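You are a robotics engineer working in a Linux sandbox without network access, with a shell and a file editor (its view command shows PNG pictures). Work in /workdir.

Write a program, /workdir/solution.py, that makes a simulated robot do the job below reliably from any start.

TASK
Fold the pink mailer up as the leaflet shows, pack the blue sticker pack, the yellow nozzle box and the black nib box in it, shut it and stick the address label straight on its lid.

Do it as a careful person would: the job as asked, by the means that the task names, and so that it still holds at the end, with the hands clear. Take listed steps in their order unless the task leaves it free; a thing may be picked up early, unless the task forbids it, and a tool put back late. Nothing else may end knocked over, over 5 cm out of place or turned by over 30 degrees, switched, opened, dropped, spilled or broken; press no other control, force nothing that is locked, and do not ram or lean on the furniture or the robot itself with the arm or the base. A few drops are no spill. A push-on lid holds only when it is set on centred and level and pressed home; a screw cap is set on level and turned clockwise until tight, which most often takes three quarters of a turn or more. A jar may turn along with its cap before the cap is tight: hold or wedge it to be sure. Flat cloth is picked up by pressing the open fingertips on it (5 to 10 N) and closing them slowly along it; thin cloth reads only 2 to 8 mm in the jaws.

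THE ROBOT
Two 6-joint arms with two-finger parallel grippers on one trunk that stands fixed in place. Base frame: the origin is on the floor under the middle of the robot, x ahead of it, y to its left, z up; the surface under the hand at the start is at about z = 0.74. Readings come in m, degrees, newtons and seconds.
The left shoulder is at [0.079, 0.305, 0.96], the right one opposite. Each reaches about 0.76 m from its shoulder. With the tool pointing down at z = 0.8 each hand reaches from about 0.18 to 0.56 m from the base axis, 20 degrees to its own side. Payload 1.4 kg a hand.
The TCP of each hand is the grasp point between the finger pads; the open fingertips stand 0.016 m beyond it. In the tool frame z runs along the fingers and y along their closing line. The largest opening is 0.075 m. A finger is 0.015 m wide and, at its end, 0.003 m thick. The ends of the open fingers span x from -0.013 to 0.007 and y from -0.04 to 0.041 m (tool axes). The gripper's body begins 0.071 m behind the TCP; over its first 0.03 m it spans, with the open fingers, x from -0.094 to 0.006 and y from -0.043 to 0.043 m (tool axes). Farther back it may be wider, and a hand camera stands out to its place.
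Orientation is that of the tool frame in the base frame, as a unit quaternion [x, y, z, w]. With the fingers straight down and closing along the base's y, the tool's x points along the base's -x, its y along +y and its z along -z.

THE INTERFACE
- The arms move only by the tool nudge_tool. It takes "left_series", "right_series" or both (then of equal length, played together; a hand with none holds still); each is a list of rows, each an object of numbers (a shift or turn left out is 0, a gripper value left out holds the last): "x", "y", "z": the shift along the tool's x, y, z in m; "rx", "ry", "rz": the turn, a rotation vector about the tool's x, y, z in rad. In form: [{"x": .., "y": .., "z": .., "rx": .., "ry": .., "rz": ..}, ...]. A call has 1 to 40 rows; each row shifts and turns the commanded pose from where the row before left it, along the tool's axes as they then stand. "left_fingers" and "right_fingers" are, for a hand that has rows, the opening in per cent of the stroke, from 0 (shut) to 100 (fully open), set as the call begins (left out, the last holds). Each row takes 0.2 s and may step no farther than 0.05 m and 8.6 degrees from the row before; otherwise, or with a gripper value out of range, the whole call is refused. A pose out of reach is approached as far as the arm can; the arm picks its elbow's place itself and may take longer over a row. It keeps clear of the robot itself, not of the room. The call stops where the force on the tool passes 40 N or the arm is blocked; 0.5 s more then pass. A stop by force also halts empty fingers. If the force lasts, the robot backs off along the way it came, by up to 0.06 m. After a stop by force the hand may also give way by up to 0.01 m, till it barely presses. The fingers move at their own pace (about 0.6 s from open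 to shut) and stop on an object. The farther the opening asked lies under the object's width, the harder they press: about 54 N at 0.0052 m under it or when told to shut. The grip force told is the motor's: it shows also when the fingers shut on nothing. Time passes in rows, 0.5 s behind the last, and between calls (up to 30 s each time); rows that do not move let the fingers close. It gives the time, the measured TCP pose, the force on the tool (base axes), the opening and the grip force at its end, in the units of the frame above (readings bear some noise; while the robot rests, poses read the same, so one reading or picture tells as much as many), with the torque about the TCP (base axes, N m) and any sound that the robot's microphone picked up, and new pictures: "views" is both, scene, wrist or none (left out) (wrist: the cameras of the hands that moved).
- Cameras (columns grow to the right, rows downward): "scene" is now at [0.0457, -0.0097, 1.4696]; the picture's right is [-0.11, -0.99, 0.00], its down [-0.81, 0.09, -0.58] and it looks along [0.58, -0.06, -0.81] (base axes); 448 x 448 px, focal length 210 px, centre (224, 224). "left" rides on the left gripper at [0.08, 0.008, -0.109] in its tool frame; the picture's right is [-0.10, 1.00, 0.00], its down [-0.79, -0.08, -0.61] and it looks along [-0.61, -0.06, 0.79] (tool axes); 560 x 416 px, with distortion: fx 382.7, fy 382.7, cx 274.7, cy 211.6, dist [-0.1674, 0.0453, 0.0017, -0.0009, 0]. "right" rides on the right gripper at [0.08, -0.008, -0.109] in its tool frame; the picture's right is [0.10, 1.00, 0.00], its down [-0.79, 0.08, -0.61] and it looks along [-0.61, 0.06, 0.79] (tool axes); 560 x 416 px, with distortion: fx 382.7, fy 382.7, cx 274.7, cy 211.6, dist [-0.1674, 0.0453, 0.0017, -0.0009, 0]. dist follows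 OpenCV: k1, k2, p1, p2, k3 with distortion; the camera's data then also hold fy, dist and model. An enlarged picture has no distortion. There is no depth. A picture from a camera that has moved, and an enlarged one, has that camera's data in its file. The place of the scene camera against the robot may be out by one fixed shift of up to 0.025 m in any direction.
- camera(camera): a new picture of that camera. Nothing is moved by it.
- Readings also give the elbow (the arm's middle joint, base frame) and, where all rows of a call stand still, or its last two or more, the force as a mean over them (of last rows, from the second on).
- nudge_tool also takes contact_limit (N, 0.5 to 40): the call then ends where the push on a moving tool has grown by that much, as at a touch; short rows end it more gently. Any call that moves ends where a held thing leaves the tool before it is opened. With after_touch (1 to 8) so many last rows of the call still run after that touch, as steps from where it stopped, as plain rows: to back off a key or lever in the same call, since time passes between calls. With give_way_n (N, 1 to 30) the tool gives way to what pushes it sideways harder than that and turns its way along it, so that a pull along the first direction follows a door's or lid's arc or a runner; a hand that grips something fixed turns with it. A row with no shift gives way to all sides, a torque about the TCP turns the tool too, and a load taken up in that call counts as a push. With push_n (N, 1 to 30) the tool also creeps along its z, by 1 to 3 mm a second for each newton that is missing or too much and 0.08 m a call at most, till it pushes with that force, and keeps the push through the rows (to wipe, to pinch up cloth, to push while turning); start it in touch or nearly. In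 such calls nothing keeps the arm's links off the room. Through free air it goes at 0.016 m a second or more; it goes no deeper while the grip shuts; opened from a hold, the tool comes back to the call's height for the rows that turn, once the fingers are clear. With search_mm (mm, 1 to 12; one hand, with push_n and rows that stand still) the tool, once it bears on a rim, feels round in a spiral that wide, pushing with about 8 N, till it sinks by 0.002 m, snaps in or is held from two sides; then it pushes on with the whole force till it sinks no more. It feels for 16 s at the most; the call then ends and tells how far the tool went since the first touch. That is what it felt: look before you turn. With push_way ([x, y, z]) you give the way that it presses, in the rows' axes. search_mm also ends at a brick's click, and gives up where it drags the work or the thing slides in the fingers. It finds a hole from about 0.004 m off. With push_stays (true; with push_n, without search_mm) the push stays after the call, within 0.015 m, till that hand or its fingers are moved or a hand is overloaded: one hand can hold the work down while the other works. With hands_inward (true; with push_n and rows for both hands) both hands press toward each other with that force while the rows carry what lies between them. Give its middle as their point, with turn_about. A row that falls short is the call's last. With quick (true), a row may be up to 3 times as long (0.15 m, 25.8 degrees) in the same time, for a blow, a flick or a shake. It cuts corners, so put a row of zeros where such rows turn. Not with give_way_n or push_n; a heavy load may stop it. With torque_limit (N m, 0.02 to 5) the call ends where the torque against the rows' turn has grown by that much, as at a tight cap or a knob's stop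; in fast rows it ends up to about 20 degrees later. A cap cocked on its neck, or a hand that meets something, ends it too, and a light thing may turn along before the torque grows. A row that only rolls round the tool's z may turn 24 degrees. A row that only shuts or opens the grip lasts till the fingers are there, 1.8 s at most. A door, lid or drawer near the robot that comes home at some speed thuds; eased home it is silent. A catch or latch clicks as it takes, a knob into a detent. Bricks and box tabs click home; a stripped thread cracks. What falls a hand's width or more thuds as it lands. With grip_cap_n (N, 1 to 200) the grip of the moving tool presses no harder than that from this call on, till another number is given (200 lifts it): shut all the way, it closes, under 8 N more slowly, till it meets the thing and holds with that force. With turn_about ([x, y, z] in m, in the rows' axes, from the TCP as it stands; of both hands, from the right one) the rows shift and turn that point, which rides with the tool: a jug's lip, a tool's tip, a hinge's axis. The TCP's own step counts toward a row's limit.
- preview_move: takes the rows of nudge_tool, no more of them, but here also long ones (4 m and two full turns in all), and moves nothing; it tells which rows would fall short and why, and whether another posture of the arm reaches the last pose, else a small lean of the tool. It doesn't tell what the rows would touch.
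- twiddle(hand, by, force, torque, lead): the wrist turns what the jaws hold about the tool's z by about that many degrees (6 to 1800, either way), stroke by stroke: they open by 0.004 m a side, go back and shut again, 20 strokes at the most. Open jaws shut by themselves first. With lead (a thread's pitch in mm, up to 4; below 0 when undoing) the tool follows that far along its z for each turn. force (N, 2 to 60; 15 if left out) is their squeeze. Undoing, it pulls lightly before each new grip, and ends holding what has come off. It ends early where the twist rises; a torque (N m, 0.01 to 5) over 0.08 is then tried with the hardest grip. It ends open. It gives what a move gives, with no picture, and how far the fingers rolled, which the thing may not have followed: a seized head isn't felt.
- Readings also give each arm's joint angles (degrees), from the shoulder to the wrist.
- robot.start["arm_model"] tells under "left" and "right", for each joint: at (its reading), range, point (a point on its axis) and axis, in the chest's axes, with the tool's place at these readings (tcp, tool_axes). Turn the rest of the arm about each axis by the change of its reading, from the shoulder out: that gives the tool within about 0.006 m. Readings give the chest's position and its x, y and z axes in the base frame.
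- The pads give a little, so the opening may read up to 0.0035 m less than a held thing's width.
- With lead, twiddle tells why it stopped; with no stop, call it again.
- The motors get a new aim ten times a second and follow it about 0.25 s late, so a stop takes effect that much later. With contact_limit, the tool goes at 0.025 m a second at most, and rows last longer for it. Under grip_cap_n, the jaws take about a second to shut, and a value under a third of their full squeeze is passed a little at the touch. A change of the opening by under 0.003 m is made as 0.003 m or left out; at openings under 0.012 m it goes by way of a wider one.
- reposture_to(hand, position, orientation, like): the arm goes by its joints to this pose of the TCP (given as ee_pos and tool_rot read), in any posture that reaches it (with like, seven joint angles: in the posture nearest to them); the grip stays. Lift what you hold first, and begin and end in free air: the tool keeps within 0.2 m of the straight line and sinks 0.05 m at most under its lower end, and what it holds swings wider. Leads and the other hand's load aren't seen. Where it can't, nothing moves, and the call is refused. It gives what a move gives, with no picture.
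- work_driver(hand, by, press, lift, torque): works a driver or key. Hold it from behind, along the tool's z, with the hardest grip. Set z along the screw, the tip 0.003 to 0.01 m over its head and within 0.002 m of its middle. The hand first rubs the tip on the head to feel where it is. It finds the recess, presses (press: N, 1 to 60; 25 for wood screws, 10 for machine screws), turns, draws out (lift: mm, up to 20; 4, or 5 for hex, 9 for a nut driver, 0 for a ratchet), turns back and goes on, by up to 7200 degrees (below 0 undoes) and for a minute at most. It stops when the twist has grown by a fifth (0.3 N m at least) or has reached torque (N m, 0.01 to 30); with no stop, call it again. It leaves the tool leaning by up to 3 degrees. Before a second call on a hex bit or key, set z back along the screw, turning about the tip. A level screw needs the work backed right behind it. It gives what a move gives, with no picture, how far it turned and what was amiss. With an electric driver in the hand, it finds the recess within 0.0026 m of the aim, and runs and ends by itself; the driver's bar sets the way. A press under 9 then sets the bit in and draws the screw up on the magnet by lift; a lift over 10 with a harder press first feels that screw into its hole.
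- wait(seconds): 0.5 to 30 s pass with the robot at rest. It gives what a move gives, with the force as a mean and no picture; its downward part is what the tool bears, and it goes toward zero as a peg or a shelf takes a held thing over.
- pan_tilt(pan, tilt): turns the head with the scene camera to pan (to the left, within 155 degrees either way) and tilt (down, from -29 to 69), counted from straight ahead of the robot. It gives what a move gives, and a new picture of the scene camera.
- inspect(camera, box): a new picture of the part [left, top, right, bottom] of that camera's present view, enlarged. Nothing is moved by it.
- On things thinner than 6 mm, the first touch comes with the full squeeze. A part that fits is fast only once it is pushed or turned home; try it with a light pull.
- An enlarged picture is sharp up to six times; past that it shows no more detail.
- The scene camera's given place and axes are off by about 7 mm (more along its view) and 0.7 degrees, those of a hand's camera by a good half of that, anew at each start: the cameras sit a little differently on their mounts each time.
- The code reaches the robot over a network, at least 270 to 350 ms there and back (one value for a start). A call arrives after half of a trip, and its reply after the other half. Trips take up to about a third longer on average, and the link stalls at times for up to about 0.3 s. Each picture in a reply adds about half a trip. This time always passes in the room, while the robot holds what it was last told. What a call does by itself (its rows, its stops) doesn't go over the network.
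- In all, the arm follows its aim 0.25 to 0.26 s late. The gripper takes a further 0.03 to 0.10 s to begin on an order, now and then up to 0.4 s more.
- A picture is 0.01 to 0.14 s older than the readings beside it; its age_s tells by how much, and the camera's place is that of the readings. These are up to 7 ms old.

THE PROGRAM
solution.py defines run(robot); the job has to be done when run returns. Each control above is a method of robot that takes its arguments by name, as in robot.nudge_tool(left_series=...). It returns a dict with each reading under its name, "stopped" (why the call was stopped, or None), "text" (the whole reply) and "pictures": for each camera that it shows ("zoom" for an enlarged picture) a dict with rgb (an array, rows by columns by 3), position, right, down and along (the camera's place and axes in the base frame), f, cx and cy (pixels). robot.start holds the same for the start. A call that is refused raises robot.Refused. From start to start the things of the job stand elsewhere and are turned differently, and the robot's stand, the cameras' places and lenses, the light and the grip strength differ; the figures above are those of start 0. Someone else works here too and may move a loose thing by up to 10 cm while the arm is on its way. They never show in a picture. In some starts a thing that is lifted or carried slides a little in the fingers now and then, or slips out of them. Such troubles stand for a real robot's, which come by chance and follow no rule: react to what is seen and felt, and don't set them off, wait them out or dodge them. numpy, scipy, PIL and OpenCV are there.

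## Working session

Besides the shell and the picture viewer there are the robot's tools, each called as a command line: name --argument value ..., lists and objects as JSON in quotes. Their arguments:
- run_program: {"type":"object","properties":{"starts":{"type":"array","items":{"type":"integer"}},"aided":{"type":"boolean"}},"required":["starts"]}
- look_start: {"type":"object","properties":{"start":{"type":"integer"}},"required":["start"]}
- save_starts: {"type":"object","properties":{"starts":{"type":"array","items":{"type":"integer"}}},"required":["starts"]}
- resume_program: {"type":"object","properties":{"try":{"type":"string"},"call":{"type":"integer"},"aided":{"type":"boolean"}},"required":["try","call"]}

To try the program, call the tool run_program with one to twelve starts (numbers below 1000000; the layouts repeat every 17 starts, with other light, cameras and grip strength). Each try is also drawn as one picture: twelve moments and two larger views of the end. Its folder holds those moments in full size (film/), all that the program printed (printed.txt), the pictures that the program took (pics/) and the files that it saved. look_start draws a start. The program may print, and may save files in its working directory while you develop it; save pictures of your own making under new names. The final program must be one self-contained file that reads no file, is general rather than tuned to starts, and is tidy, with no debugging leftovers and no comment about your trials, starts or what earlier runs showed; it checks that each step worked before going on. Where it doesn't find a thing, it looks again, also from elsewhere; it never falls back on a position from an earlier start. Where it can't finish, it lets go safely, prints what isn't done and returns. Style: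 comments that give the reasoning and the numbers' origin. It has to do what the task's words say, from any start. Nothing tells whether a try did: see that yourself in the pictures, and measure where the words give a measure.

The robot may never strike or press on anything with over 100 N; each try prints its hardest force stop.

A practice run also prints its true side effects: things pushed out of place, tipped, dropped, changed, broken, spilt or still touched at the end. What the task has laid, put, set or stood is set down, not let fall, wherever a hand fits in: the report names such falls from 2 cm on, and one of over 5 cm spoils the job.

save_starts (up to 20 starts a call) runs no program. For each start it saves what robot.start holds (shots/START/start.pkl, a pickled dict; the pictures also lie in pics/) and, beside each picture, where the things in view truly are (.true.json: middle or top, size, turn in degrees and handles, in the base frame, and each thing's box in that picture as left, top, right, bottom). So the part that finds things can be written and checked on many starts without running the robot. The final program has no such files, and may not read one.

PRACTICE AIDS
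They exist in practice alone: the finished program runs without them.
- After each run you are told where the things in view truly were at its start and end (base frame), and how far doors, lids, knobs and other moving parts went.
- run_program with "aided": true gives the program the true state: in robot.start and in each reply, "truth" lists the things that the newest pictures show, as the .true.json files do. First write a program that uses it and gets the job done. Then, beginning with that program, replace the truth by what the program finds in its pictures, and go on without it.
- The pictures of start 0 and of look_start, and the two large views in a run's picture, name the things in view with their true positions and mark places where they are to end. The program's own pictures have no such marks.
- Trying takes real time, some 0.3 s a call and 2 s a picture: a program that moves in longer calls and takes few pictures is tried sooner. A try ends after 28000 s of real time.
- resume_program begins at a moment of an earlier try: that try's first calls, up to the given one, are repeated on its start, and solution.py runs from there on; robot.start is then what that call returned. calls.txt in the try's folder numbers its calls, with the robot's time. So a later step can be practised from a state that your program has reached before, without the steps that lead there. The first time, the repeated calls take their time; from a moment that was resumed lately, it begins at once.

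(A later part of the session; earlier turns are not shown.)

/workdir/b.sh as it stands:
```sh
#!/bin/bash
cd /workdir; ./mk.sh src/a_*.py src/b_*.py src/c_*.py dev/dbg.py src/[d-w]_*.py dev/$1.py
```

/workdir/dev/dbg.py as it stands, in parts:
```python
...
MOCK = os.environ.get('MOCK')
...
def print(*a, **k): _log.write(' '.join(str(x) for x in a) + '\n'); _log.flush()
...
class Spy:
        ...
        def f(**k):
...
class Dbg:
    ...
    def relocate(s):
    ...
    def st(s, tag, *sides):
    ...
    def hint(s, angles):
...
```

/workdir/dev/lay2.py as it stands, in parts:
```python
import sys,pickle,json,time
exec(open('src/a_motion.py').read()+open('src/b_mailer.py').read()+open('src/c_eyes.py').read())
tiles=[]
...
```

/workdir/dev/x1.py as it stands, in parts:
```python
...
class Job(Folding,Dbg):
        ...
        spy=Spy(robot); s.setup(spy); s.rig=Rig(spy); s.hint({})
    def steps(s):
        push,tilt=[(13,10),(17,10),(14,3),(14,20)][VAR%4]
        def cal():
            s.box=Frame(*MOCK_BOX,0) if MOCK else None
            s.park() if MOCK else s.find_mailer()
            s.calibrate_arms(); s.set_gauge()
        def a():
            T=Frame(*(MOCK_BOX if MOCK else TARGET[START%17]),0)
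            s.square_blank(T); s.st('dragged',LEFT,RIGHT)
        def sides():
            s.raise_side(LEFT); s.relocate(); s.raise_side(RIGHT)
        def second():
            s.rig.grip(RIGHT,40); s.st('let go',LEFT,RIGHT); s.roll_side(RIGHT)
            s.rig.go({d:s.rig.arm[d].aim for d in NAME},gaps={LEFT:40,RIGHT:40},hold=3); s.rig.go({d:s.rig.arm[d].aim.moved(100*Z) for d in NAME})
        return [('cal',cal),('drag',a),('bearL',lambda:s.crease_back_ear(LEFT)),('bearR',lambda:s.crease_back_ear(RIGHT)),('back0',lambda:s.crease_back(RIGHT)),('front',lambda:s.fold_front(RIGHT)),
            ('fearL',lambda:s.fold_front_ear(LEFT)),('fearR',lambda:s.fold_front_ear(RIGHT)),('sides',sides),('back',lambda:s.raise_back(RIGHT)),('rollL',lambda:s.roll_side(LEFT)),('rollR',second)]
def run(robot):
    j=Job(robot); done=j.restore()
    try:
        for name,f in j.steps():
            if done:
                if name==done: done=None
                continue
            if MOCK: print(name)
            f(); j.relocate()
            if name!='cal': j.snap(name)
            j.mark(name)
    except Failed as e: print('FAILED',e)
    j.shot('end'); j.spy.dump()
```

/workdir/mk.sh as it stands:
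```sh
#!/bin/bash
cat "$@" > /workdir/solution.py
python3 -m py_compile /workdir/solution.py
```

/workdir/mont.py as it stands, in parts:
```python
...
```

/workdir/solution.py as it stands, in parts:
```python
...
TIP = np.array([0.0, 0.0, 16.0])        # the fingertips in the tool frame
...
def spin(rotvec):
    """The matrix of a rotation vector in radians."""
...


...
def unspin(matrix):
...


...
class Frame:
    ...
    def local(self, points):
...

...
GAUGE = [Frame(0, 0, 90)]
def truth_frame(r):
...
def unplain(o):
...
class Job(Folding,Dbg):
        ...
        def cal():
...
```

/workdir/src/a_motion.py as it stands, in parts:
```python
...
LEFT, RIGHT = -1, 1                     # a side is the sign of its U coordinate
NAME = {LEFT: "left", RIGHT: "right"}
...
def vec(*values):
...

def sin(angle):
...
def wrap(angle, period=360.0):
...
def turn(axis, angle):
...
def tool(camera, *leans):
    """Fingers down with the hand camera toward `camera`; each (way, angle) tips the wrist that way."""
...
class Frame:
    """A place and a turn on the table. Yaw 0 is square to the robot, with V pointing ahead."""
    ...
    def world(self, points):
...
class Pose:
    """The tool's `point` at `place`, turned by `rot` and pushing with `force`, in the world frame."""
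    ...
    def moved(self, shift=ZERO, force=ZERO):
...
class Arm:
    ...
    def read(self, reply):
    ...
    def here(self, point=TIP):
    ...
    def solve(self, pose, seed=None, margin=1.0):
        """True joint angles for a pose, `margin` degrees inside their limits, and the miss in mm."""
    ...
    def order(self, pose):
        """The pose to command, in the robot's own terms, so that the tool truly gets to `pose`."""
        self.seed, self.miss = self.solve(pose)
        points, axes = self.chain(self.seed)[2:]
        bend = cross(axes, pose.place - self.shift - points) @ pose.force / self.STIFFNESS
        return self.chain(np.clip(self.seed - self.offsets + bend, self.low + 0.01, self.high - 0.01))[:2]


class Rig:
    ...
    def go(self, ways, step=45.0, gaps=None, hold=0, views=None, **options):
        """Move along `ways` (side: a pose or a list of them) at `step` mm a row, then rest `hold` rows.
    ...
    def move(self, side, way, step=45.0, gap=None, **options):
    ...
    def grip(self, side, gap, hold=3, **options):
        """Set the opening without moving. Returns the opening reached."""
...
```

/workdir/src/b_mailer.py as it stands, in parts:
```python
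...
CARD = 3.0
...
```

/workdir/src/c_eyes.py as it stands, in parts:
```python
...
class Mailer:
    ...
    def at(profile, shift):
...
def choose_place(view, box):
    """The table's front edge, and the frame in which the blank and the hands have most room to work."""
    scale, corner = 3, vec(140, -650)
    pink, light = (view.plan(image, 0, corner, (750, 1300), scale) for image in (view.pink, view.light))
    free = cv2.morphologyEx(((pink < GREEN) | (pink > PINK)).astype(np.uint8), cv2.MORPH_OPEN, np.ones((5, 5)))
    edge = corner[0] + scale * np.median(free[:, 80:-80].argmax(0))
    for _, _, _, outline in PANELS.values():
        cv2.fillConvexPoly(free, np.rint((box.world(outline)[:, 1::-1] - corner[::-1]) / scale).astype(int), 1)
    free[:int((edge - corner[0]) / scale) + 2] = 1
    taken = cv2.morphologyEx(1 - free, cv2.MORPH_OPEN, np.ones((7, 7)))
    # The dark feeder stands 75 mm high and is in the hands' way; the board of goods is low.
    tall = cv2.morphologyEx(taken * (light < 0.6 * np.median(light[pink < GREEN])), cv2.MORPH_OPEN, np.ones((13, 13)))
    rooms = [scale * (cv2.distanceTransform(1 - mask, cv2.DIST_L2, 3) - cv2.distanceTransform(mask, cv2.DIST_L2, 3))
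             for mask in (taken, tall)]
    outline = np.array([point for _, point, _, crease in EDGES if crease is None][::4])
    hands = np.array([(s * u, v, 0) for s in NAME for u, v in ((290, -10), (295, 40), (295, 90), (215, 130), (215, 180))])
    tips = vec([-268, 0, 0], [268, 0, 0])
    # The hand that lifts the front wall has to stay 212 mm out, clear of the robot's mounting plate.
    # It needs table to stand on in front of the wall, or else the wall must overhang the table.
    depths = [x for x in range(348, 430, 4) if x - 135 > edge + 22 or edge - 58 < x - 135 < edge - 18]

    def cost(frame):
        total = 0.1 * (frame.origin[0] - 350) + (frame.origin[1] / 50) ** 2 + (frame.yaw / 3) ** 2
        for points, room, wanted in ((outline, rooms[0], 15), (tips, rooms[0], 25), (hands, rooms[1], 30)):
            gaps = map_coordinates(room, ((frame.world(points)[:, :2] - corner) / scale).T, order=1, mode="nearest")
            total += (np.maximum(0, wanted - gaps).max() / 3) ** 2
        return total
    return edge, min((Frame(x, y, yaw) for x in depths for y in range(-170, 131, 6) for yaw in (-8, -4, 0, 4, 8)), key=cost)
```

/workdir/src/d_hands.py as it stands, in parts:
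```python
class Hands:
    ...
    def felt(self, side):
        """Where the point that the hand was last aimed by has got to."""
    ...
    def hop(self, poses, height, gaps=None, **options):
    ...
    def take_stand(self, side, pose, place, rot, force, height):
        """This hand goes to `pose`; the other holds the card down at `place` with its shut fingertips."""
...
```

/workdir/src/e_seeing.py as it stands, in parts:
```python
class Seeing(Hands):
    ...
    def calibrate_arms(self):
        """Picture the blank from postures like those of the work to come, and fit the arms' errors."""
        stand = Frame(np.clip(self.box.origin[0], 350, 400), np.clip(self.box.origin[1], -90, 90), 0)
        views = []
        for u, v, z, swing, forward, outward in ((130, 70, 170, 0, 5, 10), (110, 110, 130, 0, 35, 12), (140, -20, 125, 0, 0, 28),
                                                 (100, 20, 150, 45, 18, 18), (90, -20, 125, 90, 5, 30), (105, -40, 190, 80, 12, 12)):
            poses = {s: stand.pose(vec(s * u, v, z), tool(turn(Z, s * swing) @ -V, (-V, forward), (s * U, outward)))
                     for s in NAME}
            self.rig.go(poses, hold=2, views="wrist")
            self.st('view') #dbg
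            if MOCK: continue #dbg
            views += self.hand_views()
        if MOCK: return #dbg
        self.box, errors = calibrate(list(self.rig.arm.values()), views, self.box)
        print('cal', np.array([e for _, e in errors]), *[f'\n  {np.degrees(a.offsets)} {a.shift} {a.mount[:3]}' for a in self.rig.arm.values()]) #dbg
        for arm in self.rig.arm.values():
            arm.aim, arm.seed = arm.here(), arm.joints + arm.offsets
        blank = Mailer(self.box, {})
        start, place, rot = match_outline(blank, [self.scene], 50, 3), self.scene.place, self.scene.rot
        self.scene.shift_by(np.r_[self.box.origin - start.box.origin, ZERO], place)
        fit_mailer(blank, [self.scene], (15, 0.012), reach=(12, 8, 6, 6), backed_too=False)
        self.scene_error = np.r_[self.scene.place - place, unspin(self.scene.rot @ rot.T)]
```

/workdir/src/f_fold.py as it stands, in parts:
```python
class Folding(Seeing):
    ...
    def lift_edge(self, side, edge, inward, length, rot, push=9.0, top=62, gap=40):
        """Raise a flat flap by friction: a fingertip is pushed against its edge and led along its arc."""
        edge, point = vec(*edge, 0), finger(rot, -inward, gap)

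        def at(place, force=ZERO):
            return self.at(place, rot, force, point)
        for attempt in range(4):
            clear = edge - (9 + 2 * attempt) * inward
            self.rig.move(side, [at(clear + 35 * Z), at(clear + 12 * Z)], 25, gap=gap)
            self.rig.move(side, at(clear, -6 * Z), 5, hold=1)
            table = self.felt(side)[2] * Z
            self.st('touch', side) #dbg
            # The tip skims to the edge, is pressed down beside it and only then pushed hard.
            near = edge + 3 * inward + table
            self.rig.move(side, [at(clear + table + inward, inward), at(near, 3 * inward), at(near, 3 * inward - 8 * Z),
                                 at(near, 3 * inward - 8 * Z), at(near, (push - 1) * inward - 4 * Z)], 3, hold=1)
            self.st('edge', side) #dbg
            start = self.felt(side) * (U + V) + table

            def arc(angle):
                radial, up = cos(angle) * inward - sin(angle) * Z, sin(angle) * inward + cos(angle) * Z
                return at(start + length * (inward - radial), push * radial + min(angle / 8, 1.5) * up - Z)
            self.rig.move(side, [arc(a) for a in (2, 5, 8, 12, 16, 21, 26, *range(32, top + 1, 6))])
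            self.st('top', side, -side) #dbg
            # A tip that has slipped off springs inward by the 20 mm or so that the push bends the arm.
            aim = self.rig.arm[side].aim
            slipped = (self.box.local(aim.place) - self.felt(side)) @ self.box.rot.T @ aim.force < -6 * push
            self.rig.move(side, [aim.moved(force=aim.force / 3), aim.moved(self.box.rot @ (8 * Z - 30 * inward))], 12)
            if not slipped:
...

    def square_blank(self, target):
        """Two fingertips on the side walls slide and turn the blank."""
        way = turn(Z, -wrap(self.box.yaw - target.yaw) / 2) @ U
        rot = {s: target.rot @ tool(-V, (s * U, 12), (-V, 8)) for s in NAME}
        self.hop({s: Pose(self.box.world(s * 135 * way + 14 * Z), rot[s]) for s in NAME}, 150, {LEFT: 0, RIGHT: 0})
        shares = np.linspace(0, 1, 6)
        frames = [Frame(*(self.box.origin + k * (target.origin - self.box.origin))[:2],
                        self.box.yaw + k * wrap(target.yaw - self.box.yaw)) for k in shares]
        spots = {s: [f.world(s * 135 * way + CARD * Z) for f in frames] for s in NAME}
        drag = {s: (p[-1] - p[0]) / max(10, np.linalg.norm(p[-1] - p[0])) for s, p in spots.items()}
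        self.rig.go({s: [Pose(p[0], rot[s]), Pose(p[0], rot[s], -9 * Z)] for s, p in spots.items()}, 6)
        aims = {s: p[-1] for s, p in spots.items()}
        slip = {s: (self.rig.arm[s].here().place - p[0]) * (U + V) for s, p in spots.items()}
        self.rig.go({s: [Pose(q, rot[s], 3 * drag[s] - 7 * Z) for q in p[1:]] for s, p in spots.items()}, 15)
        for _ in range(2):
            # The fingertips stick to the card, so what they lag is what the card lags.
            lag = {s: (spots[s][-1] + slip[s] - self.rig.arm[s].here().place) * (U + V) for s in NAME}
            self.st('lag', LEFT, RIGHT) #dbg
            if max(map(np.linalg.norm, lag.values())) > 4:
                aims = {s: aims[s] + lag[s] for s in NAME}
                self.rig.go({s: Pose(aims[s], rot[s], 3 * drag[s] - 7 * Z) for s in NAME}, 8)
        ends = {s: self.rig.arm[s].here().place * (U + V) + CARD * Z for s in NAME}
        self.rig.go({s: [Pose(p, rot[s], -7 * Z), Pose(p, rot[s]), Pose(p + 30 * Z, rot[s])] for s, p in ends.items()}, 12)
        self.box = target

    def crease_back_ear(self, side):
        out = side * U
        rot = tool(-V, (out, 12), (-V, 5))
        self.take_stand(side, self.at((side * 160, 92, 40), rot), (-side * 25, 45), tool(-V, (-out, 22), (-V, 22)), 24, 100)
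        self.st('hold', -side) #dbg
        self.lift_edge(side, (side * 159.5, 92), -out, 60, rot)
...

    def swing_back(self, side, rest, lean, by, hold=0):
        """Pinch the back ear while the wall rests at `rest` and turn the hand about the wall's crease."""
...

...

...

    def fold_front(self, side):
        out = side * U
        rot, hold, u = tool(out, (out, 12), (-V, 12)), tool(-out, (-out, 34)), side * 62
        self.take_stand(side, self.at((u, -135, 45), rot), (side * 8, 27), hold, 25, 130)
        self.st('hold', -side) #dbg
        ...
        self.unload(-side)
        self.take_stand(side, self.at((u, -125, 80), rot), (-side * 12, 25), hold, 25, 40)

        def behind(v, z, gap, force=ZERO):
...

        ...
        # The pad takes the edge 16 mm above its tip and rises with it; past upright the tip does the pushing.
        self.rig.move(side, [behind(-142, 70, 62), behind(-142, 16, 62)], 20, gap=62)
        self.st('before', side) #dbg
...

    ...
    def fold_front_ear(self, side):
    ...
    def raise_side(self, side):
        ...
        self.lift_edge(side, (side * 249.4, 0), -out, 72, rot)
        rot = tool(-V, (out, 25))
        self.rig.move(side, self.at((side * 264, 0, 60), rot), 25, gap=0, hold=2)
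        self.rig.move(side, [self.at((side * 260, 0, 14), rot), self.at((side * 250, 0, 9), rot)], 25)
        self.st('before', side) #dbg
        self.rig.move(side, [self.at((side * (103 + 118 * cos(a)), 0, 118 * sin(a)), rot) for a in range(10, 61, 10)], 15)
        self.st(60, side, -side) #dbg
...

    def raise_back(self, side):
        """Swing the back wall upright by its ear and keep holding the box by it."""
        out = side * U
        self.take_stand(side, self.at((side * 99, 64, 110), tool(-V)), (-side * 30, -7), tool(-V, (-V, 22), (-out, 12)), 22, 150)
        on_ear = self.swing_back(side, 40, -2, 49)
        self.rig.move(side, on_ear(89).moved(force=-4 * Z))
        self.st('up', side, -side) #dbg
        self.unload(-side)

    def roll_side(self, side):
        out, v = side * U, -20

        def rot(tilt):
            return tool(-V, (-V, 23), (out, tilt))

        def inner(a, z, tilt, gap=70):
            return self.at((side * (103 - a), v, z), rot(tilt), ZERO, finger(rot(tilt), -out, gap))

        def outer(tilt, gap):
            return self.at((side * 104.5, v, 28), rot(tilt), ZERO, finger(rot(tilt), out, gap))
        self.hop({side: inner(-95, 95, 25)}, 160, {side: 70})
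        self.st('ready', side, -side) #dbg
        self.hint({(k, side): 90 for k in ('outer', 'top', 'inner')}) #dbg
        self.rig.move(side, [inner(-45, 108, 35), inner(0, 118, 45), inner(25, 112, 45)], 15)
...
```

View /workdir/pics/a.png

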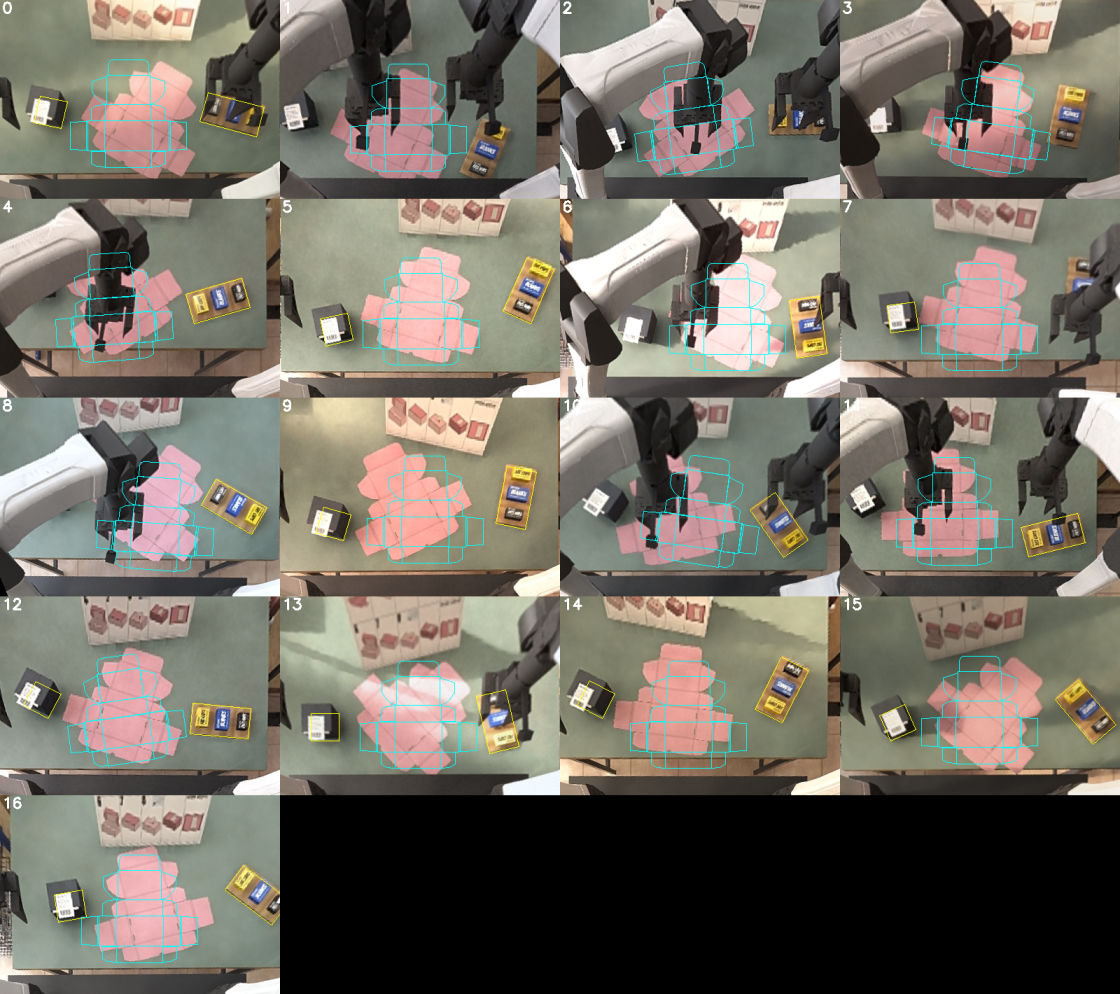

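```bash
cd /workdir; python3 - <<'E'
import re
s=open('src/c_eyes.py').read()
s=s.replace("edge - 58 < x - 135 < edge - 18","edge - 42 < x - 135 < edge - 20").replace("x - 135 > edge + 22","x - 135 > edge + 24").replace("range(348, 430, 4)","range(348, 500, 4)")
open('src/c_eyes.py','w').write(s)
s=open('src/f_fold.py').read()
i=s.index("        for attempt in range(4):"); j=s.index("            self.st('edge', side)")
s=s[:i]+'''        for attempt in range(4):
            clear = edge - (7 + 2 * attempt) * inward
            self.rig.move(side, [at(clear + 35 * Z), at(clear + 12 * Z)], 25, gap=gap)
            if self.box.world(edge)[0] < self.table_edge - 8:
                table = -7 * Z          # the flap overhangs the table, so the tip can pass below it
                self.rig.move(side, at(clear + table), 8)
            else:
                self.rig.move(side, at(clear, -5 * Z), 5, hold=1)
                table = self.felt(side)[2] * Z
            self.st('touch', side) #dbg
            # The tip skims to the edge and only then pushes: a push that meets nothing lifts it over the card.
            near = edge + 3 * inward + table
            self.rig.move(side, [at(clear + table), at(near + 3 * inward), at(near + 3 * inward), at(near, 3 * inward - 5 * Z),
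                                 at(near, (push - 1) * inward - 4 * Z)], 3, hold=1)
'''+s[j:]
# drag
i=s.index("    def square_blank"); j=s.index("    def crease_back_ear")
s=s[:i]+'''    def slide_blank(self, target):
        """Two fingertips on the side walls slide and turn the blank."""
        way = turn(Z, -wrap(self.box.yaw - target.yaw) / 2) @ U
        rot = {s: target.rot @ tool(-V, (s * U, 12), (-V, 8)) for s in NAME}
        frames = [Frame(*(self.box.origin + k * (target.origin - self.box.origin))[:2],
                        self.box.yaw + k * wrap(target.yaw - self.box.yaw)) for k in np.linspace(0, 1, 6)]
        spots = {s: [f.world(s * 140 * way + CARD * Z) for f in frames] for s in NAME}
        self.hop({s: Pose(p[0] + 10 * Z, rot[s]) for s, p in spots.items()}, 110, {LEFT: 0, RIGHT: 0})
        self.rig.go({s: [Pose(p[0], rot[s]), Pose(p[0], rot[s], -12 * Z)] for s, p in spots.items()}, 6, hold=1)
        slip = {s: self.rig.arm[s].here().place - p[0] for s, p in spots.items()}
        # The card slides on the table at a third of the load; the rubber tips hold three times that.
        pull = {s: 4 * (p[-1] - p[0]) / max(10, np.linalg.norm(p[-1] - p[0])) - 12 * Z for s, p in spots.items()}
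        self.rig.go({s: [Pose(q, rot[s], pull[s]) for q in p[1:]] for s, p in spots.items()}, 15)
        aims = {s: p[-1] for s, p in spots.items()}
        for _ in range(2):
            lag = {s: (spots[s][-1] + slip[s] - self.rig.arm[s].here().place) * (U + V) for s in NAME}
            self.st('lag', LEFT, RIGHT) #dbg
            if max(map(np.linalg.norm, lag.values())) > 3:
                aims = {s: aims[s] + lag[s] for s in NAME}
                self.rig.go({s: Pose(aims[s], rot[s], pull[s]) for s in NAME}, 8)
        ends = {s: self.rig.arm[s].here().place * (U + V) + CARD * Z for s in NAME}
        self.rig.go({s: [Pose(p, rot[s], -12 * Z), Pose(p, rot[s]), Pose(p + 30 * Z, rot[s])] for s, p in ends.items()}, 12)
        self.box = target

    def square_blank(self):
        self.table_edge, target = (200, Frame(*MOCK_BOX, 0)) if MOCK else choose_place(self.scene, self.box)
        print('target', self.table_edge, target.origin, target.yaw) #dbg
        for _ in range(4):
            self.slide_blank(target)
            self.st('dragged') #dbg
            self.relocate()
            miss = self.box.origin - target.origin
            if abs(miss[0]) < 6 and abs(miss[1]) < 10 and abs(self.box.yaw - target.yaw) < 3:
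                return

'''+s[j:]
i=s.index("    def swing_back"); j=s.index("    def fold_front(self")
s=s[:i]+s[j:]
i=s.index("    def raise_back"); j=s.index("    def roll_side")
s=s[:i]+'''    def raise_back(self, side):
        """Swing the back wall upright by its ears, hand over hand. This hand ends up holding it."""
        crease = vec(0, 64, CARD / 2)

        def on_ear(hand, taken, angle, above=0.0):
            rot = turn(U, angle) @ tool(-V, (-V, 6 - taken))
            return self.at(crease + turn(U, angle) @ vec(hand * 99, 38, 36) - above * rot[:, 2], rot)
        self.hop({side: on_ear(side, 0, 0, 45), -side: on_ear(-side, 30, 30, 45)}, 130, {LEFT: 36, RIGHT: 36})
        for hand, taken, end in ((side, 0, 31), (-side, 30, 62), (side, 61, 90)):
            self.rig.move(hand, [on_ear(hand, taken, taken, 45), on_ear(hand, taken, taken)], 20)
            self.rig.grip(hand, 0, grip_cap_n=200)
            self.st('ear held', hand) #dbg
            if taken:
                self.rig.grip(-hand, 36)
                self.rig.move(-hand, [on_ear(-hand, last, taken, 45), on_ear(-hand, 61, 61, 60)], 25)
            self.hint({'back': (taken + end) / 2}) #dbg
            self.rig.move(hand, [on_ear(hand, taken, a) for a in np.linspace(taken, end, 6)[1:]])
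            self.hint({'back': end}) #dbg
            self.st('swung', hand) #dbg
            last = taken
        self.rig.move(side, self.rig.arm[side].aim.moved(force=-3 * Z))

'''+s[j:]
s=s.replace('''        rot = tool(-V, (out, 25))
        self.rig.move(side, self.at((side * 264, 0, 60), rot), 25, gap=0, hold=2)
        self.rig.move(side, [self.at((side * 260, 0, 14), rot), self.at((side * 250, 0, 9), rot)], 25)
''','''        self.rig.move(side, self.at((side * 262, 0, 60), rot), 25, gap=0, hold=2)
        self.rig.move(side, [self.at((side * 258, 0, 14), rot), self.at((side * 252, 0, 7), rot)], 25)
        rot = tool(-V, (out, 25))
''').replace("0, 118 * sin(a)), rot) for a in range(10, 61, 10)], 15)","0, 118 * sin(a)), tool(-V, (out, min(25, 8 + a / 2))))\n                             for a in range(10, 61, 10)], 15)")
open('src/f_fold.py','w').write(s)
s=open('dev/x1.py').read()
i=s.index("        def a():"); j=s.index("        def sides")
s=s[:i]+s[j:]
i=s.index("        return [('cal'"); j=s.index("def run(")
s=s[:i]+'''        return [('cal',cal),('drag',s.square_blank),('front',lambda:s.fold_front(RIGHT)),('fearL',lambda:s.fold_front_ear(LEFT)),('fearR',lambda:s.fold_front_ear(RIGHT)),
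            ('bearL',lambda:s.crease_back_ear(LEFT)),('bearR',lambda:s.crease_back_ear(RIGHT)),
            ('sides',sides),('back',lambda:s.raise_back(RIGHT)),('rollL',lambda:s.roll_side(LEFT)),('rollR',second)][:STOP]
STOP=5
'''+s[j:]
open('dev/x1.py','w').write(s)
s=open('src/e_seeing.py').read()
s=s.replace("            self.st('view') #dbg\n","            if MOCK: self.st('view') #dbg\n")
open('src/e_seeing.py','w').write(s)
E
sed -i 's/^STOP=5/STOP=99 if MOCK else 5/' dev/x1.py; ./b.sh x1; python3 dev/mock.py 9 372,-74; python3 dev/mock.py 9 348,-170 | grep -i "miss\|joint\|trunk"
```

```text
cal
drag
target 200 [372. -74.   0.] 0
front
  hop trunk=14(r:plate/1)
  flat arms=27(plate/f-b) card=10(r:plate/('front ear', 1))
fearL
  wall held plates=0(r:f+b/front)
  clamped plates=0(l:f+b/front)
fearR
  wall held plates=0(l:f+b/front)
  clamped plates=0(r:f-b/front)
bearL
  hop card=6(r:cam/front)
  hold card=0(r:cam/front)
bearR
  hop card=0(r:cam/front)
  hold card=0(l:cam/front)
sides
  hop card=0(l:cam/front)
back
  swung plates=0(r:f+b/('back ear', 1))
  ear held plates=0(l:f-b/('back ear', -1))
  ear held card=2(r:plate/('wing', 1)) plates=0(r:f+b/lid)
  swung card=0(r:plate/lid) plates=0(r:f+b/lid)
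rollL
  ready card=0(l:plate/tuck) plates=0(r:f+b/lid)
  0 plates=0(l:f+b/('front ear', -1))
rollR
  let go card=5(r:plate/('wing', 1)) plates=0(r:f+b/lid)
  ready card=7(r:plate/tuck) plates=0(r:f+b/lid)
  0 plates=0(r:f+b/('front ear', 1))
time 289
  hop trunk=0(r:f+b/1)
  touch trunk=9(r:plate/1)
  edge trunk=14(r:m6/1)
  top trunk=23(r:plate/1)
  hop trunk=21(r:f+b/1)
  before trunk=18(r:f+b/1)
  ear held joint=1(l4) -miss=-18(l)
  ear held joint=1(l4) -miss=-11(l) plates=0(l:f-b/('back ear', -1))
  swung joint=1(l2) -miss=-318(l) card=0(l:l4/floor) table=-171(l:f-b)
  swung joint=1(l2) -miss=-347(l) card=0(l:m6/floor) table=-179(l:f-b) plates=0(r:f+b/lid)
  ready joint=1(l2) -miss=-399(l) card=0(l:l4/floor) plates=0(r:f+b/lid) table=-185(l:f-b)
  up joint=1(l2) -miss=-371(l) card=0(l:cam/floor) table=-174(l:f-b)
  L joint=1(l2) -miss=-371(l) card=0(l:l4/floor) table=-178(l:f-b)
  35 joint=1(l2) -miss=-351(l) card=0(l:m6/floor) table=-182(l:f-b)
  24 joint=1(l2) -miss=-332(l) card=0(l:m6/floor) table=-182(l:f-b)
  12 joint=1(l2) -miss=-310(l) card=0(l:m6/floor) table=-178(l:f-b)
  0 joint=1(l2) -miss=-285(l) card=0(l:m6/floor) table=-170(l:f-b)
  squeezed joint=1(l2) -miss=-273(l) card=0(l:m6/floor) table=-169(l:f-b)
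```

```bash
cd /workdir; python3 - <<'E'
s=open('src/f_fold.py').read()
i=s.index("        def on_ear(hand, taken"); j=s.index("        self.rig.move(side, self.rig.arm[side].aim.moved(force=-3 * Z))")
s=s[:i]+'''        def on_ear(hand, slant, angle, above=0.0):
            """The hand on its ear, leaning `slant` degrees less than the wall has turned."""
            rot = tool(-V, (-V, angle - slant))
            return self.at(crease + turn(U, angle) @ vec(hand * 99, 38, 38) - above * rot[:, 2], rot)
        grips = ((side, -6, 0, 33), (-side, 19, 32, 57), (side, 44, 56, 90))
        self.hop({hand: on_ear(hand, slant, start, 45) for hand, slant, start, _ in grips[:2]}, 130, {LEFT: 36, RIGHT: 36})
        for i, (hand, slant, start, end) in enumerate(grips):
            self.rig.move(hand, [on_ear(hand, slant, start, 45), on_ear(hand, slant, start)], 20)
            self.rig.grip(hand, 0, grip_cap_n=200)
            self.st('ear held', hand) #dbg
            if i:
                self.rig.grip(-hand, 36)
                self.rig.move(-hand, [on_ear(-hand, grips[i - 1][1], start, 40), on_ear(-hand, 30, 57, 60)], 25)
            self.hint({'back': (start + end) / 2}) if i == 9 else 0 #dbg
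            self.rig.move(hand, [on_ear(hand, slant, a) for a in np.linspace(start, end, 6)[1:]])
            self.hint({'back': end}) #dbg
            self.st('swung', hand) #dbg
'''+s[j:]
s=s.replace("tool(-V, (-out, 22), (-V, 22)), 24, 100)","tool(-V, (-out, 22), (-V, 10)), 24, 100)")
s=s.replace("self.take_stand(side, self.at((u, -135, 45), rot), (side * 8, 27), hold, 25, 130)","self.take_stand(side, self.at((u, -120, 45), rot), (side * 8, 27), hold, 25, 60)")
s=s.replace("self.at((u, -125, 80), rot), (-side * 12, 25)","self.at((u, -110, 70), rot), (-side * 12, 25)").replace("[behind(-142, 70, 62), behind(-142, 16, 62)]","[behind(-138, 50, 62), behind(-138, 16, 62)]")
open('src/f_fold.py','w').write(s)
s=open('src/a_motion.py').read()
s=s.replace('''        self.seed, self.miss = self.solve(pose)
''','''        self.seed, self.miss = self.solve(pose)
        if self.miss > 1:               # at a joint's limit the search can stray; start it afresh
            self.seed, self.miss = min((self.seed, self.miss), self.solve(pose, self.home), key=lambda found: found[1])
''')
open('src/a_motion.py','w').write(s)
s=open('dev/x1.py').read()
s=s.replace("s.fold_front(RIGHT)","s.fold_front(s.near())").replace("s.raise_back(RIGHT)","s.raise_back(s.near())").replace("s.roll_side(LEFT)","s.roll_side(-s.near())").replace("s.rig.grip(RIGHT,40)","s.rig.grip(s.near(),40)").replace("s.roll_side(RIGHT)","s.roll_side(s.near())")
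s=s.replace("    def steps(s):","    def near(s): return RIGHT if s.box.origin[1]<0 else LEFT\n    def steps(s):")
open('dev/x1.py','w').write(s)
E
./b.sh x1; python3 dev/mock.py 9 372,-74 | grep -v "^[a-zA-Z]*$"; echo; python3 dev/mock.py 9 348,-150 | grep -i "miss\|joint\|trunk\|arms"; echo;  python3 dev/mock.py 9 415,30 | grep -i "miss\|joint\|trunk\|arms"
```

```text
target 200 [372. -74.   0.] 0
  flat arms=27(plate/f-b) card=10(r:plate/('front ear', 1))
  wall held plates=0(r:f+b/front)
  clamped plates=0(l:f+b/front)
  wall held plates=0(l:f+b/front)
  clamped plates=0(r:f-b/front)
  hold card=10(l:plate/('back ear', -1))
  hop card=10(l:plate/('back ear', -1))
  ready card=0(l:plate/tuck) plates=0(l:f-b/tuck)
  0 plates=0(l:f+b/('front ear', -1))
  0 plates=0(r:f+b/('front ear', 1))
time 288

  hop trunk=10(r:plate/1)
  touch trunk=7(r:plate/1)
  edge trunk=13(r:m6/1)
  top trunk=22(r:plate/1)
  before trunk=20(r:f+b/1)
  flat arms=27(plate/f-b) card=10(r:plate/('front ear', 1))

  flat arms=27(f+b/plate) card=10(l:plate/('front ear', -1))
```

```bash
cd /workdir; sed -i 's/^STOP=.*/STOP=99 if MOCK else 9/' dev/x1.py; ./b.sh x1
```

```text
(no output)
```

run_program --starts '[9,14]' --aided true

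```text
start 9: the program ran to its end; ended at 108 s after 47 calls; force stops 0; side effects: mo box is still touched; picture: runs/028_start9/film.png
truly, at the start (base frame, m): pink mailer middle [0.432, -0.023, 0.741], turned -64.0 degrees; blue sticker pack middle [0.521, -0.464, 0.756], turned -101.0 degrees; pink mailer inside top [0.435, -0.022, 0.743], turned -64.0 degrees; yellow nozzle box middle [0.605, -0.48, 0.756], turned -101.0 degrees; black nib box middle [0.438, -0.447, 0.756], turned -101.0 degrees; address label middle [0.372, 0.33, 0.815], turned -106.0 degrees; label feeder middle [0.409, 0.319, 0.777], turned -106.0 degrees; pink mailer left inner wall middle [0.339, 0.172, 0.741], turned to 0.0 degrees (shut 90.0, open 0.0); pink mailer left wall top middle [0.355, 0.137, 0.741], turned to 0.0 degrees (shut 90.0, open 0.0); order goods board middle [0.521, -0.464, 0.744], turned -101.0 degrees; pink mailer left outer wall middle [0.372, 0.102, 0.741], turned to 0.0 degrees (shut 90.0, open 0.0); pink mailer left back ear middle [0.465, 0.135, 0.741], turned to 0.0 degrees (shut 90.0, open 0.0); pink mailer left front ear middle [0.288, 0.05, 0.741], turned to -0.0 degrees (shut 90.0, open 0.0); pink mailer left lid wing middle [0.559, 0.169, 0.741], turned to 0.0 degrees (shut 90.0, open 0.0)
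truly, at the end (base frame, m): pink mailer middle [0.379, -0.071, 0.741], turned -86.0 degrees; blue sticker pack middle [0.521, -0.464, 0.756], turned -101.0 degrees; pink mailer inside top [0.383, -0.071, 0.743], turned -86.0 degrees; yellow nozzle box middle [0.605, -0.48, 0.756], turned -101.0 degrees; black nib box middle [0.438, -0.447, 0.756], turned -101.0 degrees; pink mailer back wall middle [0.478, -0.065, 0.742], turned to 0.0 degrees (shut 90.0, open 0.0); pink mailer right front ear middle [0.289, -0.206, 0.742], turned to 0.1 degrees (shut 90.0, open 0.0); pink mailer front wall middle [0.28, -0.077, 0.741], turned to -0.0 degrees (shut 90.0, open 0.0); pink mailer left outer wall middle [0.37, 0.067, 0.742], turned to 0.1 degrees (shut 90.0, open 0.0); pink mailer left back ear middle [0.469, 0.063, 0.742], turned to 0.1 degrees (shut 90.0, open 0.0); pink mailer right outer wall middle [0.387, -0.21, 0.742], turned to 0.0 degrees (shut 90.0, open 0.0); pink mailer right back ear middle [0.485, -0.194, 0.742], turned to 0.0 degrees (shut 90.0, open 0.0); pink mailer lid middle [0.576, -0.059, 0.742], turned to -0.0 degrees (shut 90.0, open 0.0); pink mailer left wall top middle [0.367, 0.106, 0.742], turned to 0.6 degrees (shut 90.0, open 0.0); pink mailer left front ear middle [0.273, 0.051, 0.742], turned to 0.0 degrees (shut 90.0, open 0.0); pink mailer right wall top middle [0.39, -0.249, 0.742], turned to 0.2 degrees (shut 90.0, open 0.0)
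truly, parts that move: pink mailer left inner wall turns from 90 (shut) to 0 (open) degrees: 0 at the start, 0 to 0 on the way, -0 at the end; pink mailer left wall top turns from 90 (shut) to 0 (open) degrees: 0 at the start, 0 to 0.6 on the way, 0.6 at the end; pink mailer left outer wall turns from 90 (shut) to 0 (open) degrees: 0 at the start, 0 to 0.1 on the way, 0.1 at the end; pink mailer left back ear turns from 90 (shut) to 0 (open) degrees: 0 at the start, 0 to 0.1 on the way, 0.1 at the end; pink mailer left front ear turns from 90 (shut) to 0 (open) degrees: -0 at the start, -0 to -0 on the way, 0 at the end; pink mailer left lid wing turns from 90 (shut) to 0 (open) degrees: 0 at the start, 0 to 0 on the way, 0 at the end; pink mailer right front ear turns from 90 (shut) to 0 (open) degrees: -0 at the start, -0 to 0.1 on the way, 0.1 at the end; pink mailer right inner wall turns from 90 (shut) to 0 (open) degrees: 0 at the start, -0.1 to 0 on the way, -0.1 at the end

start 14: the program ran to its end; ended at 365 s after 170 calls; force stops 0; side effects: none; picture: runs/028_start14/film.png
truly, at the start (base frame, m): pink mailer middle [0.415, 0.064, 0.741], turned -97.0 degrees; blue sticker pack middle [0.549, -0.402, 0.756], turned 63.0 degrees; pink mailer inside top [0.419, 0.063, 0.743], turned -97.0 degrees; yellow nozzle box middle [0.473, -0.364, 0.756], turned 63.0 degrees; black nib box middle [0.624, -0.441, 0.756], turned 63.0 degrees; address label middle [0.474, 0.411, 0.815], turned -117.0 degrees; label feeder middle [0.508, 0.394, 0.777], turned -117.0 degrees; pink mailer left inner wall middle [0.442, 0.278, 0.741], turned to 0.0 degrees (shut 90.0, open 0.0); pink mailer left front ear middle [0.334, 0.204, 0.741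], turned to -0.0 degrees (shut 90.0, open 0.0); pink mailer left wall top middle [0.437, 0.24, 0.741], turned to 0.0 degrees (shut 90.0, open 0.0); pink mailer left outer wall middle [0.432, 0.202, 0.741], turned to 0.0 degrees (shut 90.0, open 0.0); order goods board middle [0.549, -0.402, 0.744], turned 63.0 degrees; pink mailer left back ear middle [0.529, 0.179, 0.741], turned to 0.0 degrees (shut 90.0, open 0.0); pink mailer front wall middle [0.317, 0.076, 0.741], turned to 0.0 degrees (shut 90.0, open 0.0)
truly, at the end (base frame, m): pink mailer middle [0.461, 0.018, 0.741], turned -99.0 degrees; pink mailer inside top [0.465, 0.018, 0.743], turned -99.0 degrees; yellow nozzle box middle [0.473, -0.364, 0.756], turned 63.0 degrees; pink mailer left outer wall middle [0.482, 0.156, 0.742], turned to 0.0 degrees (shut 90.0, open 0.0); pink mailer left wall top middle [0.487, 0.194, 0.742], turned to 0.4 degrees (shut 90.0, open 0.0); pink mailer left back ear middle [0.577, 0.131, 0.742], turned to 0.0 degrees (shut 90.0, open 0.0); pink mailer left front ear middle [0.392, 0.159, 0.765], turned to 1.0 degrees (shut 90.0, open 0.0); pink mailer left inner wall middle [0.493, 0.232, 0.742], turned to -0.1 degrees (shut 90.0, open 0.0); pink mailer back wall middle [0.56, 0.003, 0.742], turned to 0.0 degrees (shut 90.0, open 0.0); pink mailer front wall middle [0.372, 0.032, 0.765], turned to 41.8 degrees (shut 90.0, open 0.0); pink mailer right outer wall middle [0.44, -0.119, 0.742], turned to 0.0 degrees (shut 90.0, open 0.0); pink mailer right back ear middle [0.539, -0.124, 0.742], turned to 0.1 degrees (shut 90.0, open 0.0); pink mailer right wall top middle [0.434, -0.158, 0.742], turned to 0.0 degrees (shut 90.0, open 0.0); pink mailer right front ear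 middle [0.353, -0.096, 0.764], turned to 0.2 degrees (shut 90.0, open 0.0); pink mailer left lid wing middle [0.674, 0.106, 0.742], turned to 0.2 degrees (shut 90.0, open 0.0); pink mailer right inner wall middle [0.429, -0.196, 0.742], turned to -0.0 degrees (shut 90.0, open 0.0)
truly, parts that move: pink mailer left inner wall turns from 90 (shut) to 0 (open) degrees: 0 at the start, -0.1 to 0 on the way, -0.1 at the end; pink mailer left front ear turns from 90 (shut) to 0 (open) degrees: -0 at the start, -0 to 1.2 on the way, 1 at the end; pink mailer left wall top turns from 90 (shut) to 0 (open) degrees: 0 at the start, 0 to 1.1 on the way, 0.4 at the end; pink mailer left outer wall turns from 90 (shut) to 0 (open) degrees: 0 at the start, 0 to 0 on the way, 0 at the end; pink mailer left back ear turns from 90 (shut) to 0 (open) degrees: 0 at the start, 0 to 0.2 on the way, 0 at the end; pink mailer front wall turns from 90 (shut) to 0 (open) degrees: 0 at the start, -0.3 to 84.2 on the way, 41.8 at the end; pink mailer right inner wall turns from 90 (shut) to 0 (open) degrees: 0 at the start, -0.1 to 0 on the way, -0 at the end; pink mailer right wall top turns from 90 (shut) to 0 (open) degrees: 0 at the start, 0 to 0.3 on the way, 0 at the end
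```

```bash
cd /workdir; sed -n '/^target/,$p' runs/028_start9/log.txt | cut -c1-130; sed -n '/^target/,/== fearL/p' runs/028_start14/log.txt | cut -c1-130
```

```text
target 200.0 [360. -68.   0.] 0
[11] lag l(-100,14,2.7)F(-7,2,15)g0 r(131,-159,1.3)F(1,5,7)g0  |18,-55 y-18 t0
[12] lag l(-97,12,2.1)F(-10,2,20)g0 r(131,-165,1.1)F(0,5,7)g0  |18,-59 y-19 t0
[14] dragged  |-7,11 y6 t0
[17] lag l(-137,6,3.2)F(-2,1,13)g0 r(146,-28,1.6)F(-2,5,6)g0  |2,-6 y-2 t0
[18] lag l(-137,6,2.8)F(-6,-3,14)g0 r(147,-37,1.9)F(-0,5,5)g0  |3,-7 y-3 t0
[20] dragged  |-3,4 y3 t0
== drag: call 23 t=49
[24] hop 
[26] hold l(4,24,4.0)F(-1,-1,21)g0 
[28] touch r(66,-145,-0.0)F(1,-3,30)g40 
[29] edge r(67,-140,1.3)F(-0,-8,28)g41 
[30] top r(65,-89,64.3)F(0,-1,-1)g40 l(4,24,4.0)F(-0,-1,19)g0 
[33] touch r(67,-147,-1.1)F(3,-4,30)g40 
[34] edge r(67,-142,1.0)F(3,-13,34)g41 
[35] top r(66,-91,62.2)F(1,-2,-0)g40 l(4,24,4.0)F(-1,-0,21)g0 
[38] touch r(64,-148,1.0)F(1,-4,26)g40 
[39] edge r(66,-144,1.3)F(-1,-13,26)g41 
[40] top r(63,-93,63.5)F(2,-2,-1)g40 l(4,24,4.0)F(-1,-1,20)g0 
[43] touch r(65,-150,0.3)F(1,-4,30)g40 
[44] edge r(67,-146,1.1)F(1,-14,34)g41 
[45] top r(65,-94,63.7)F(1,-2,-0)g40 l(4,24,4.0)F(-2,-1,19)g0 
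FAILED a flap does not lift off the table
target 263.0 [360.  -2.   0.] 0
[11] lag l(-75,-60,3.5)F(-6,6,15)g0 r(208,-21,2.3)F(-4,2,8)g0  |51,-32 y3 t0
[12] lag l(-67,-73,3.9)F(-5,6,12)g0 r(211,-23,2.0)F(0,-0,11)g0  |55,-38 y4 t0
[14] dragged  |-13,11 y-4 t0
[17] lag l(-132,-14,3.6)F(-7,3,15)g0 r(151,2,2.0)F(-5,3,9)g0  |5,-3 y1 t0
[18] lag l(-128,-21,3.1)F(-4,7,15)g0 r(155,2,2.2)F(-4,2,10)g0  |8,-6 y2 t0
[20] dragged  |-3,4 y-2 t0
== drag: call 23 t=50
[24] hop 
[26] hold r(-3,22,4.5)F(1,1,19)g0 
[28] touch l(-63,-144,-2.8)F(-4,-8,23)g40 
[29] edge l(-64,-141,-2.2)F(-2,-18,32)g39 
[30] top l(-66,-108,54.1)F(-2,-7,-2)g40 r(-3,24,4.4)F(1,0,18)g0 fW=50
[33] hop fW=21
[36] before l(-89,-140,16.8)F(0,-1,3)g62 
[37] up l(-89,-98,52.1)F(-2,-9,3)g62 r(17,20,2.7)F(3,-0,23)g0 fW=58 |-2,2 y-1 t0
  !! 38 stopped in row 8 (left hand): the held thing left the tool; the commanded pose is now the measured one
[38] flat l(-91,-58,16.8)F(1,-0,-2)g11 r(10,25,8.4)F(2,-1,4)g0 fW=84 |-3,8 y-3 t1
[39] rest l(-89,-73,104.4)F(-0,0,-2)g11 fW=51 |-2,20 y-10 t0
== front: call 43 t=95
[45] wall held r(41,-49,61.5)F(-0,1,0)g0 
[46] swept l(-66,-46,44.1)F(0,3,-0)g52 r(42,-49,61.4)F(-1,1,0)g0 fW=48 |24,32 y-1 t0
[47] clamped l(-64,-56,44.7)F(2,6,-2)g25 r(42,-49,61.4)F(0,-0,0)g0  |25,43 y-2 t0
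[50] ear l(-64,-58,99.6)F(-1,1,-2)g52  |25,47 y-1 t0
== fearL: call 53 t=115
```

```bash
cd /workdir; cat > dev/calls.py <<'E'
# python3 dev/calls.py RUN from to [l|r] : command against reading, call by call (true world, box frame of truth)
import sys,pickle,os; os.environ['MOCK']='9'; sys.path.insert(0,'/workdir')
import solution as S; from solution import *
run=sys.argv[1]; C=pickle.load(open(f'runs/{run}/calls.pkl','rb')); st=pickle.load(open(f'runs/{run}/keep.pkl','rb'))[1]
arms,g,_=unplain(pickle.load(open(f'runs/{run}/cal.pkl','rb'))); S.GAUGE[0]=g
cmd={}
for s,a in arms.items(): a.read(st); cmd[s]=a.reading
box=None
for c in C:
    r=c['r']; box=truth_frame(r) or box
    if 'left_ee_pos' not in r: continue
    for s,a in arms.items():
        a.read(r); rows=c['k'].get(a.name+'_series',[])
        for w in rows: p,R=cmd[s]; cmd[s]=p+R@vec(w['x'],w['y'],w['z'])*1000,R@spin([w['rx'],w['ry'],w['rz']])
        if r['stopped'] or a.name+' hand out of' in r['text']: cmd[s]=a.reading
        if int(sys.argv[2])<=c['n']<=int(sys.argv[3]) and (rows if len(sys.argv)<5 else a.name[0]==sys.argv[4]):
            d=(cmd[s][0]+cmd[s][1]@TIP)-(a.reading[0]+a.reading[1]@TIP); h=a.here(); sg=box.rot.T
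            print(c['n'],a.name[0],len(rows),'tip',box.local(h.place),'cmd-read',sg@d,np.degrees(sg@unspin(cmd[s][1]@a.reading[1].T)),'F',sg@a.force,'T',sg@np.array(r[a.name+'_wrist_torque'])*10,'g',round(a.gap),'z',np.degrees(np.arcsin(sg@-h.rot[:,2]))[:2], r['stopped'] or '')
E
python3 dev/calls.py 028_start9 24 34; python3 dev/calls.py 028_start14 27 39;python3 mont.py pics/t.png 3 500 runs/028_start9/film/*1[01]*.png runs/028_start9/v_*end*.png; ls runs/028_start9/film
```

```text
00_0s.png
01_8s.png
02_14s.png
03_29s.png
04_41s.png
05_47s.png
06_64s.png
07_70s.png
08_84s.png
09_95s.png
10_102s.png
11_108s.pngTraceback (most recent call last):
  File "/workdir/dev/calls.py", line 5, in <module>
    arms,g,_=unplain(pickle.load(open(f'runs/{run}/cal.pkl','rb'))); S.GAUGE[0]=g
                                 ~~~~^^^^^^^^^^^^^^^^^^^^^^^^^^^^
FileNotFoundError: [Errno 2] No such file or directory: 'runs/028_start9/cal.pkl'
Traceback (most recent call last):
  File "/workdir/dev/calls.py", line 5, in <module>
    arms,g,_=unplain(pickle.load(open(f'runs/{run}/cal.pkl','rb'))); S.GAUGE[0]=g
                                 ~~~~^^^^^^^^^^^^^^^^^^^^^^^^^^^^
FileNotFoundError: [Errno 2] No such file or directory: 'runs/028_start14/cal.pkl'
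```

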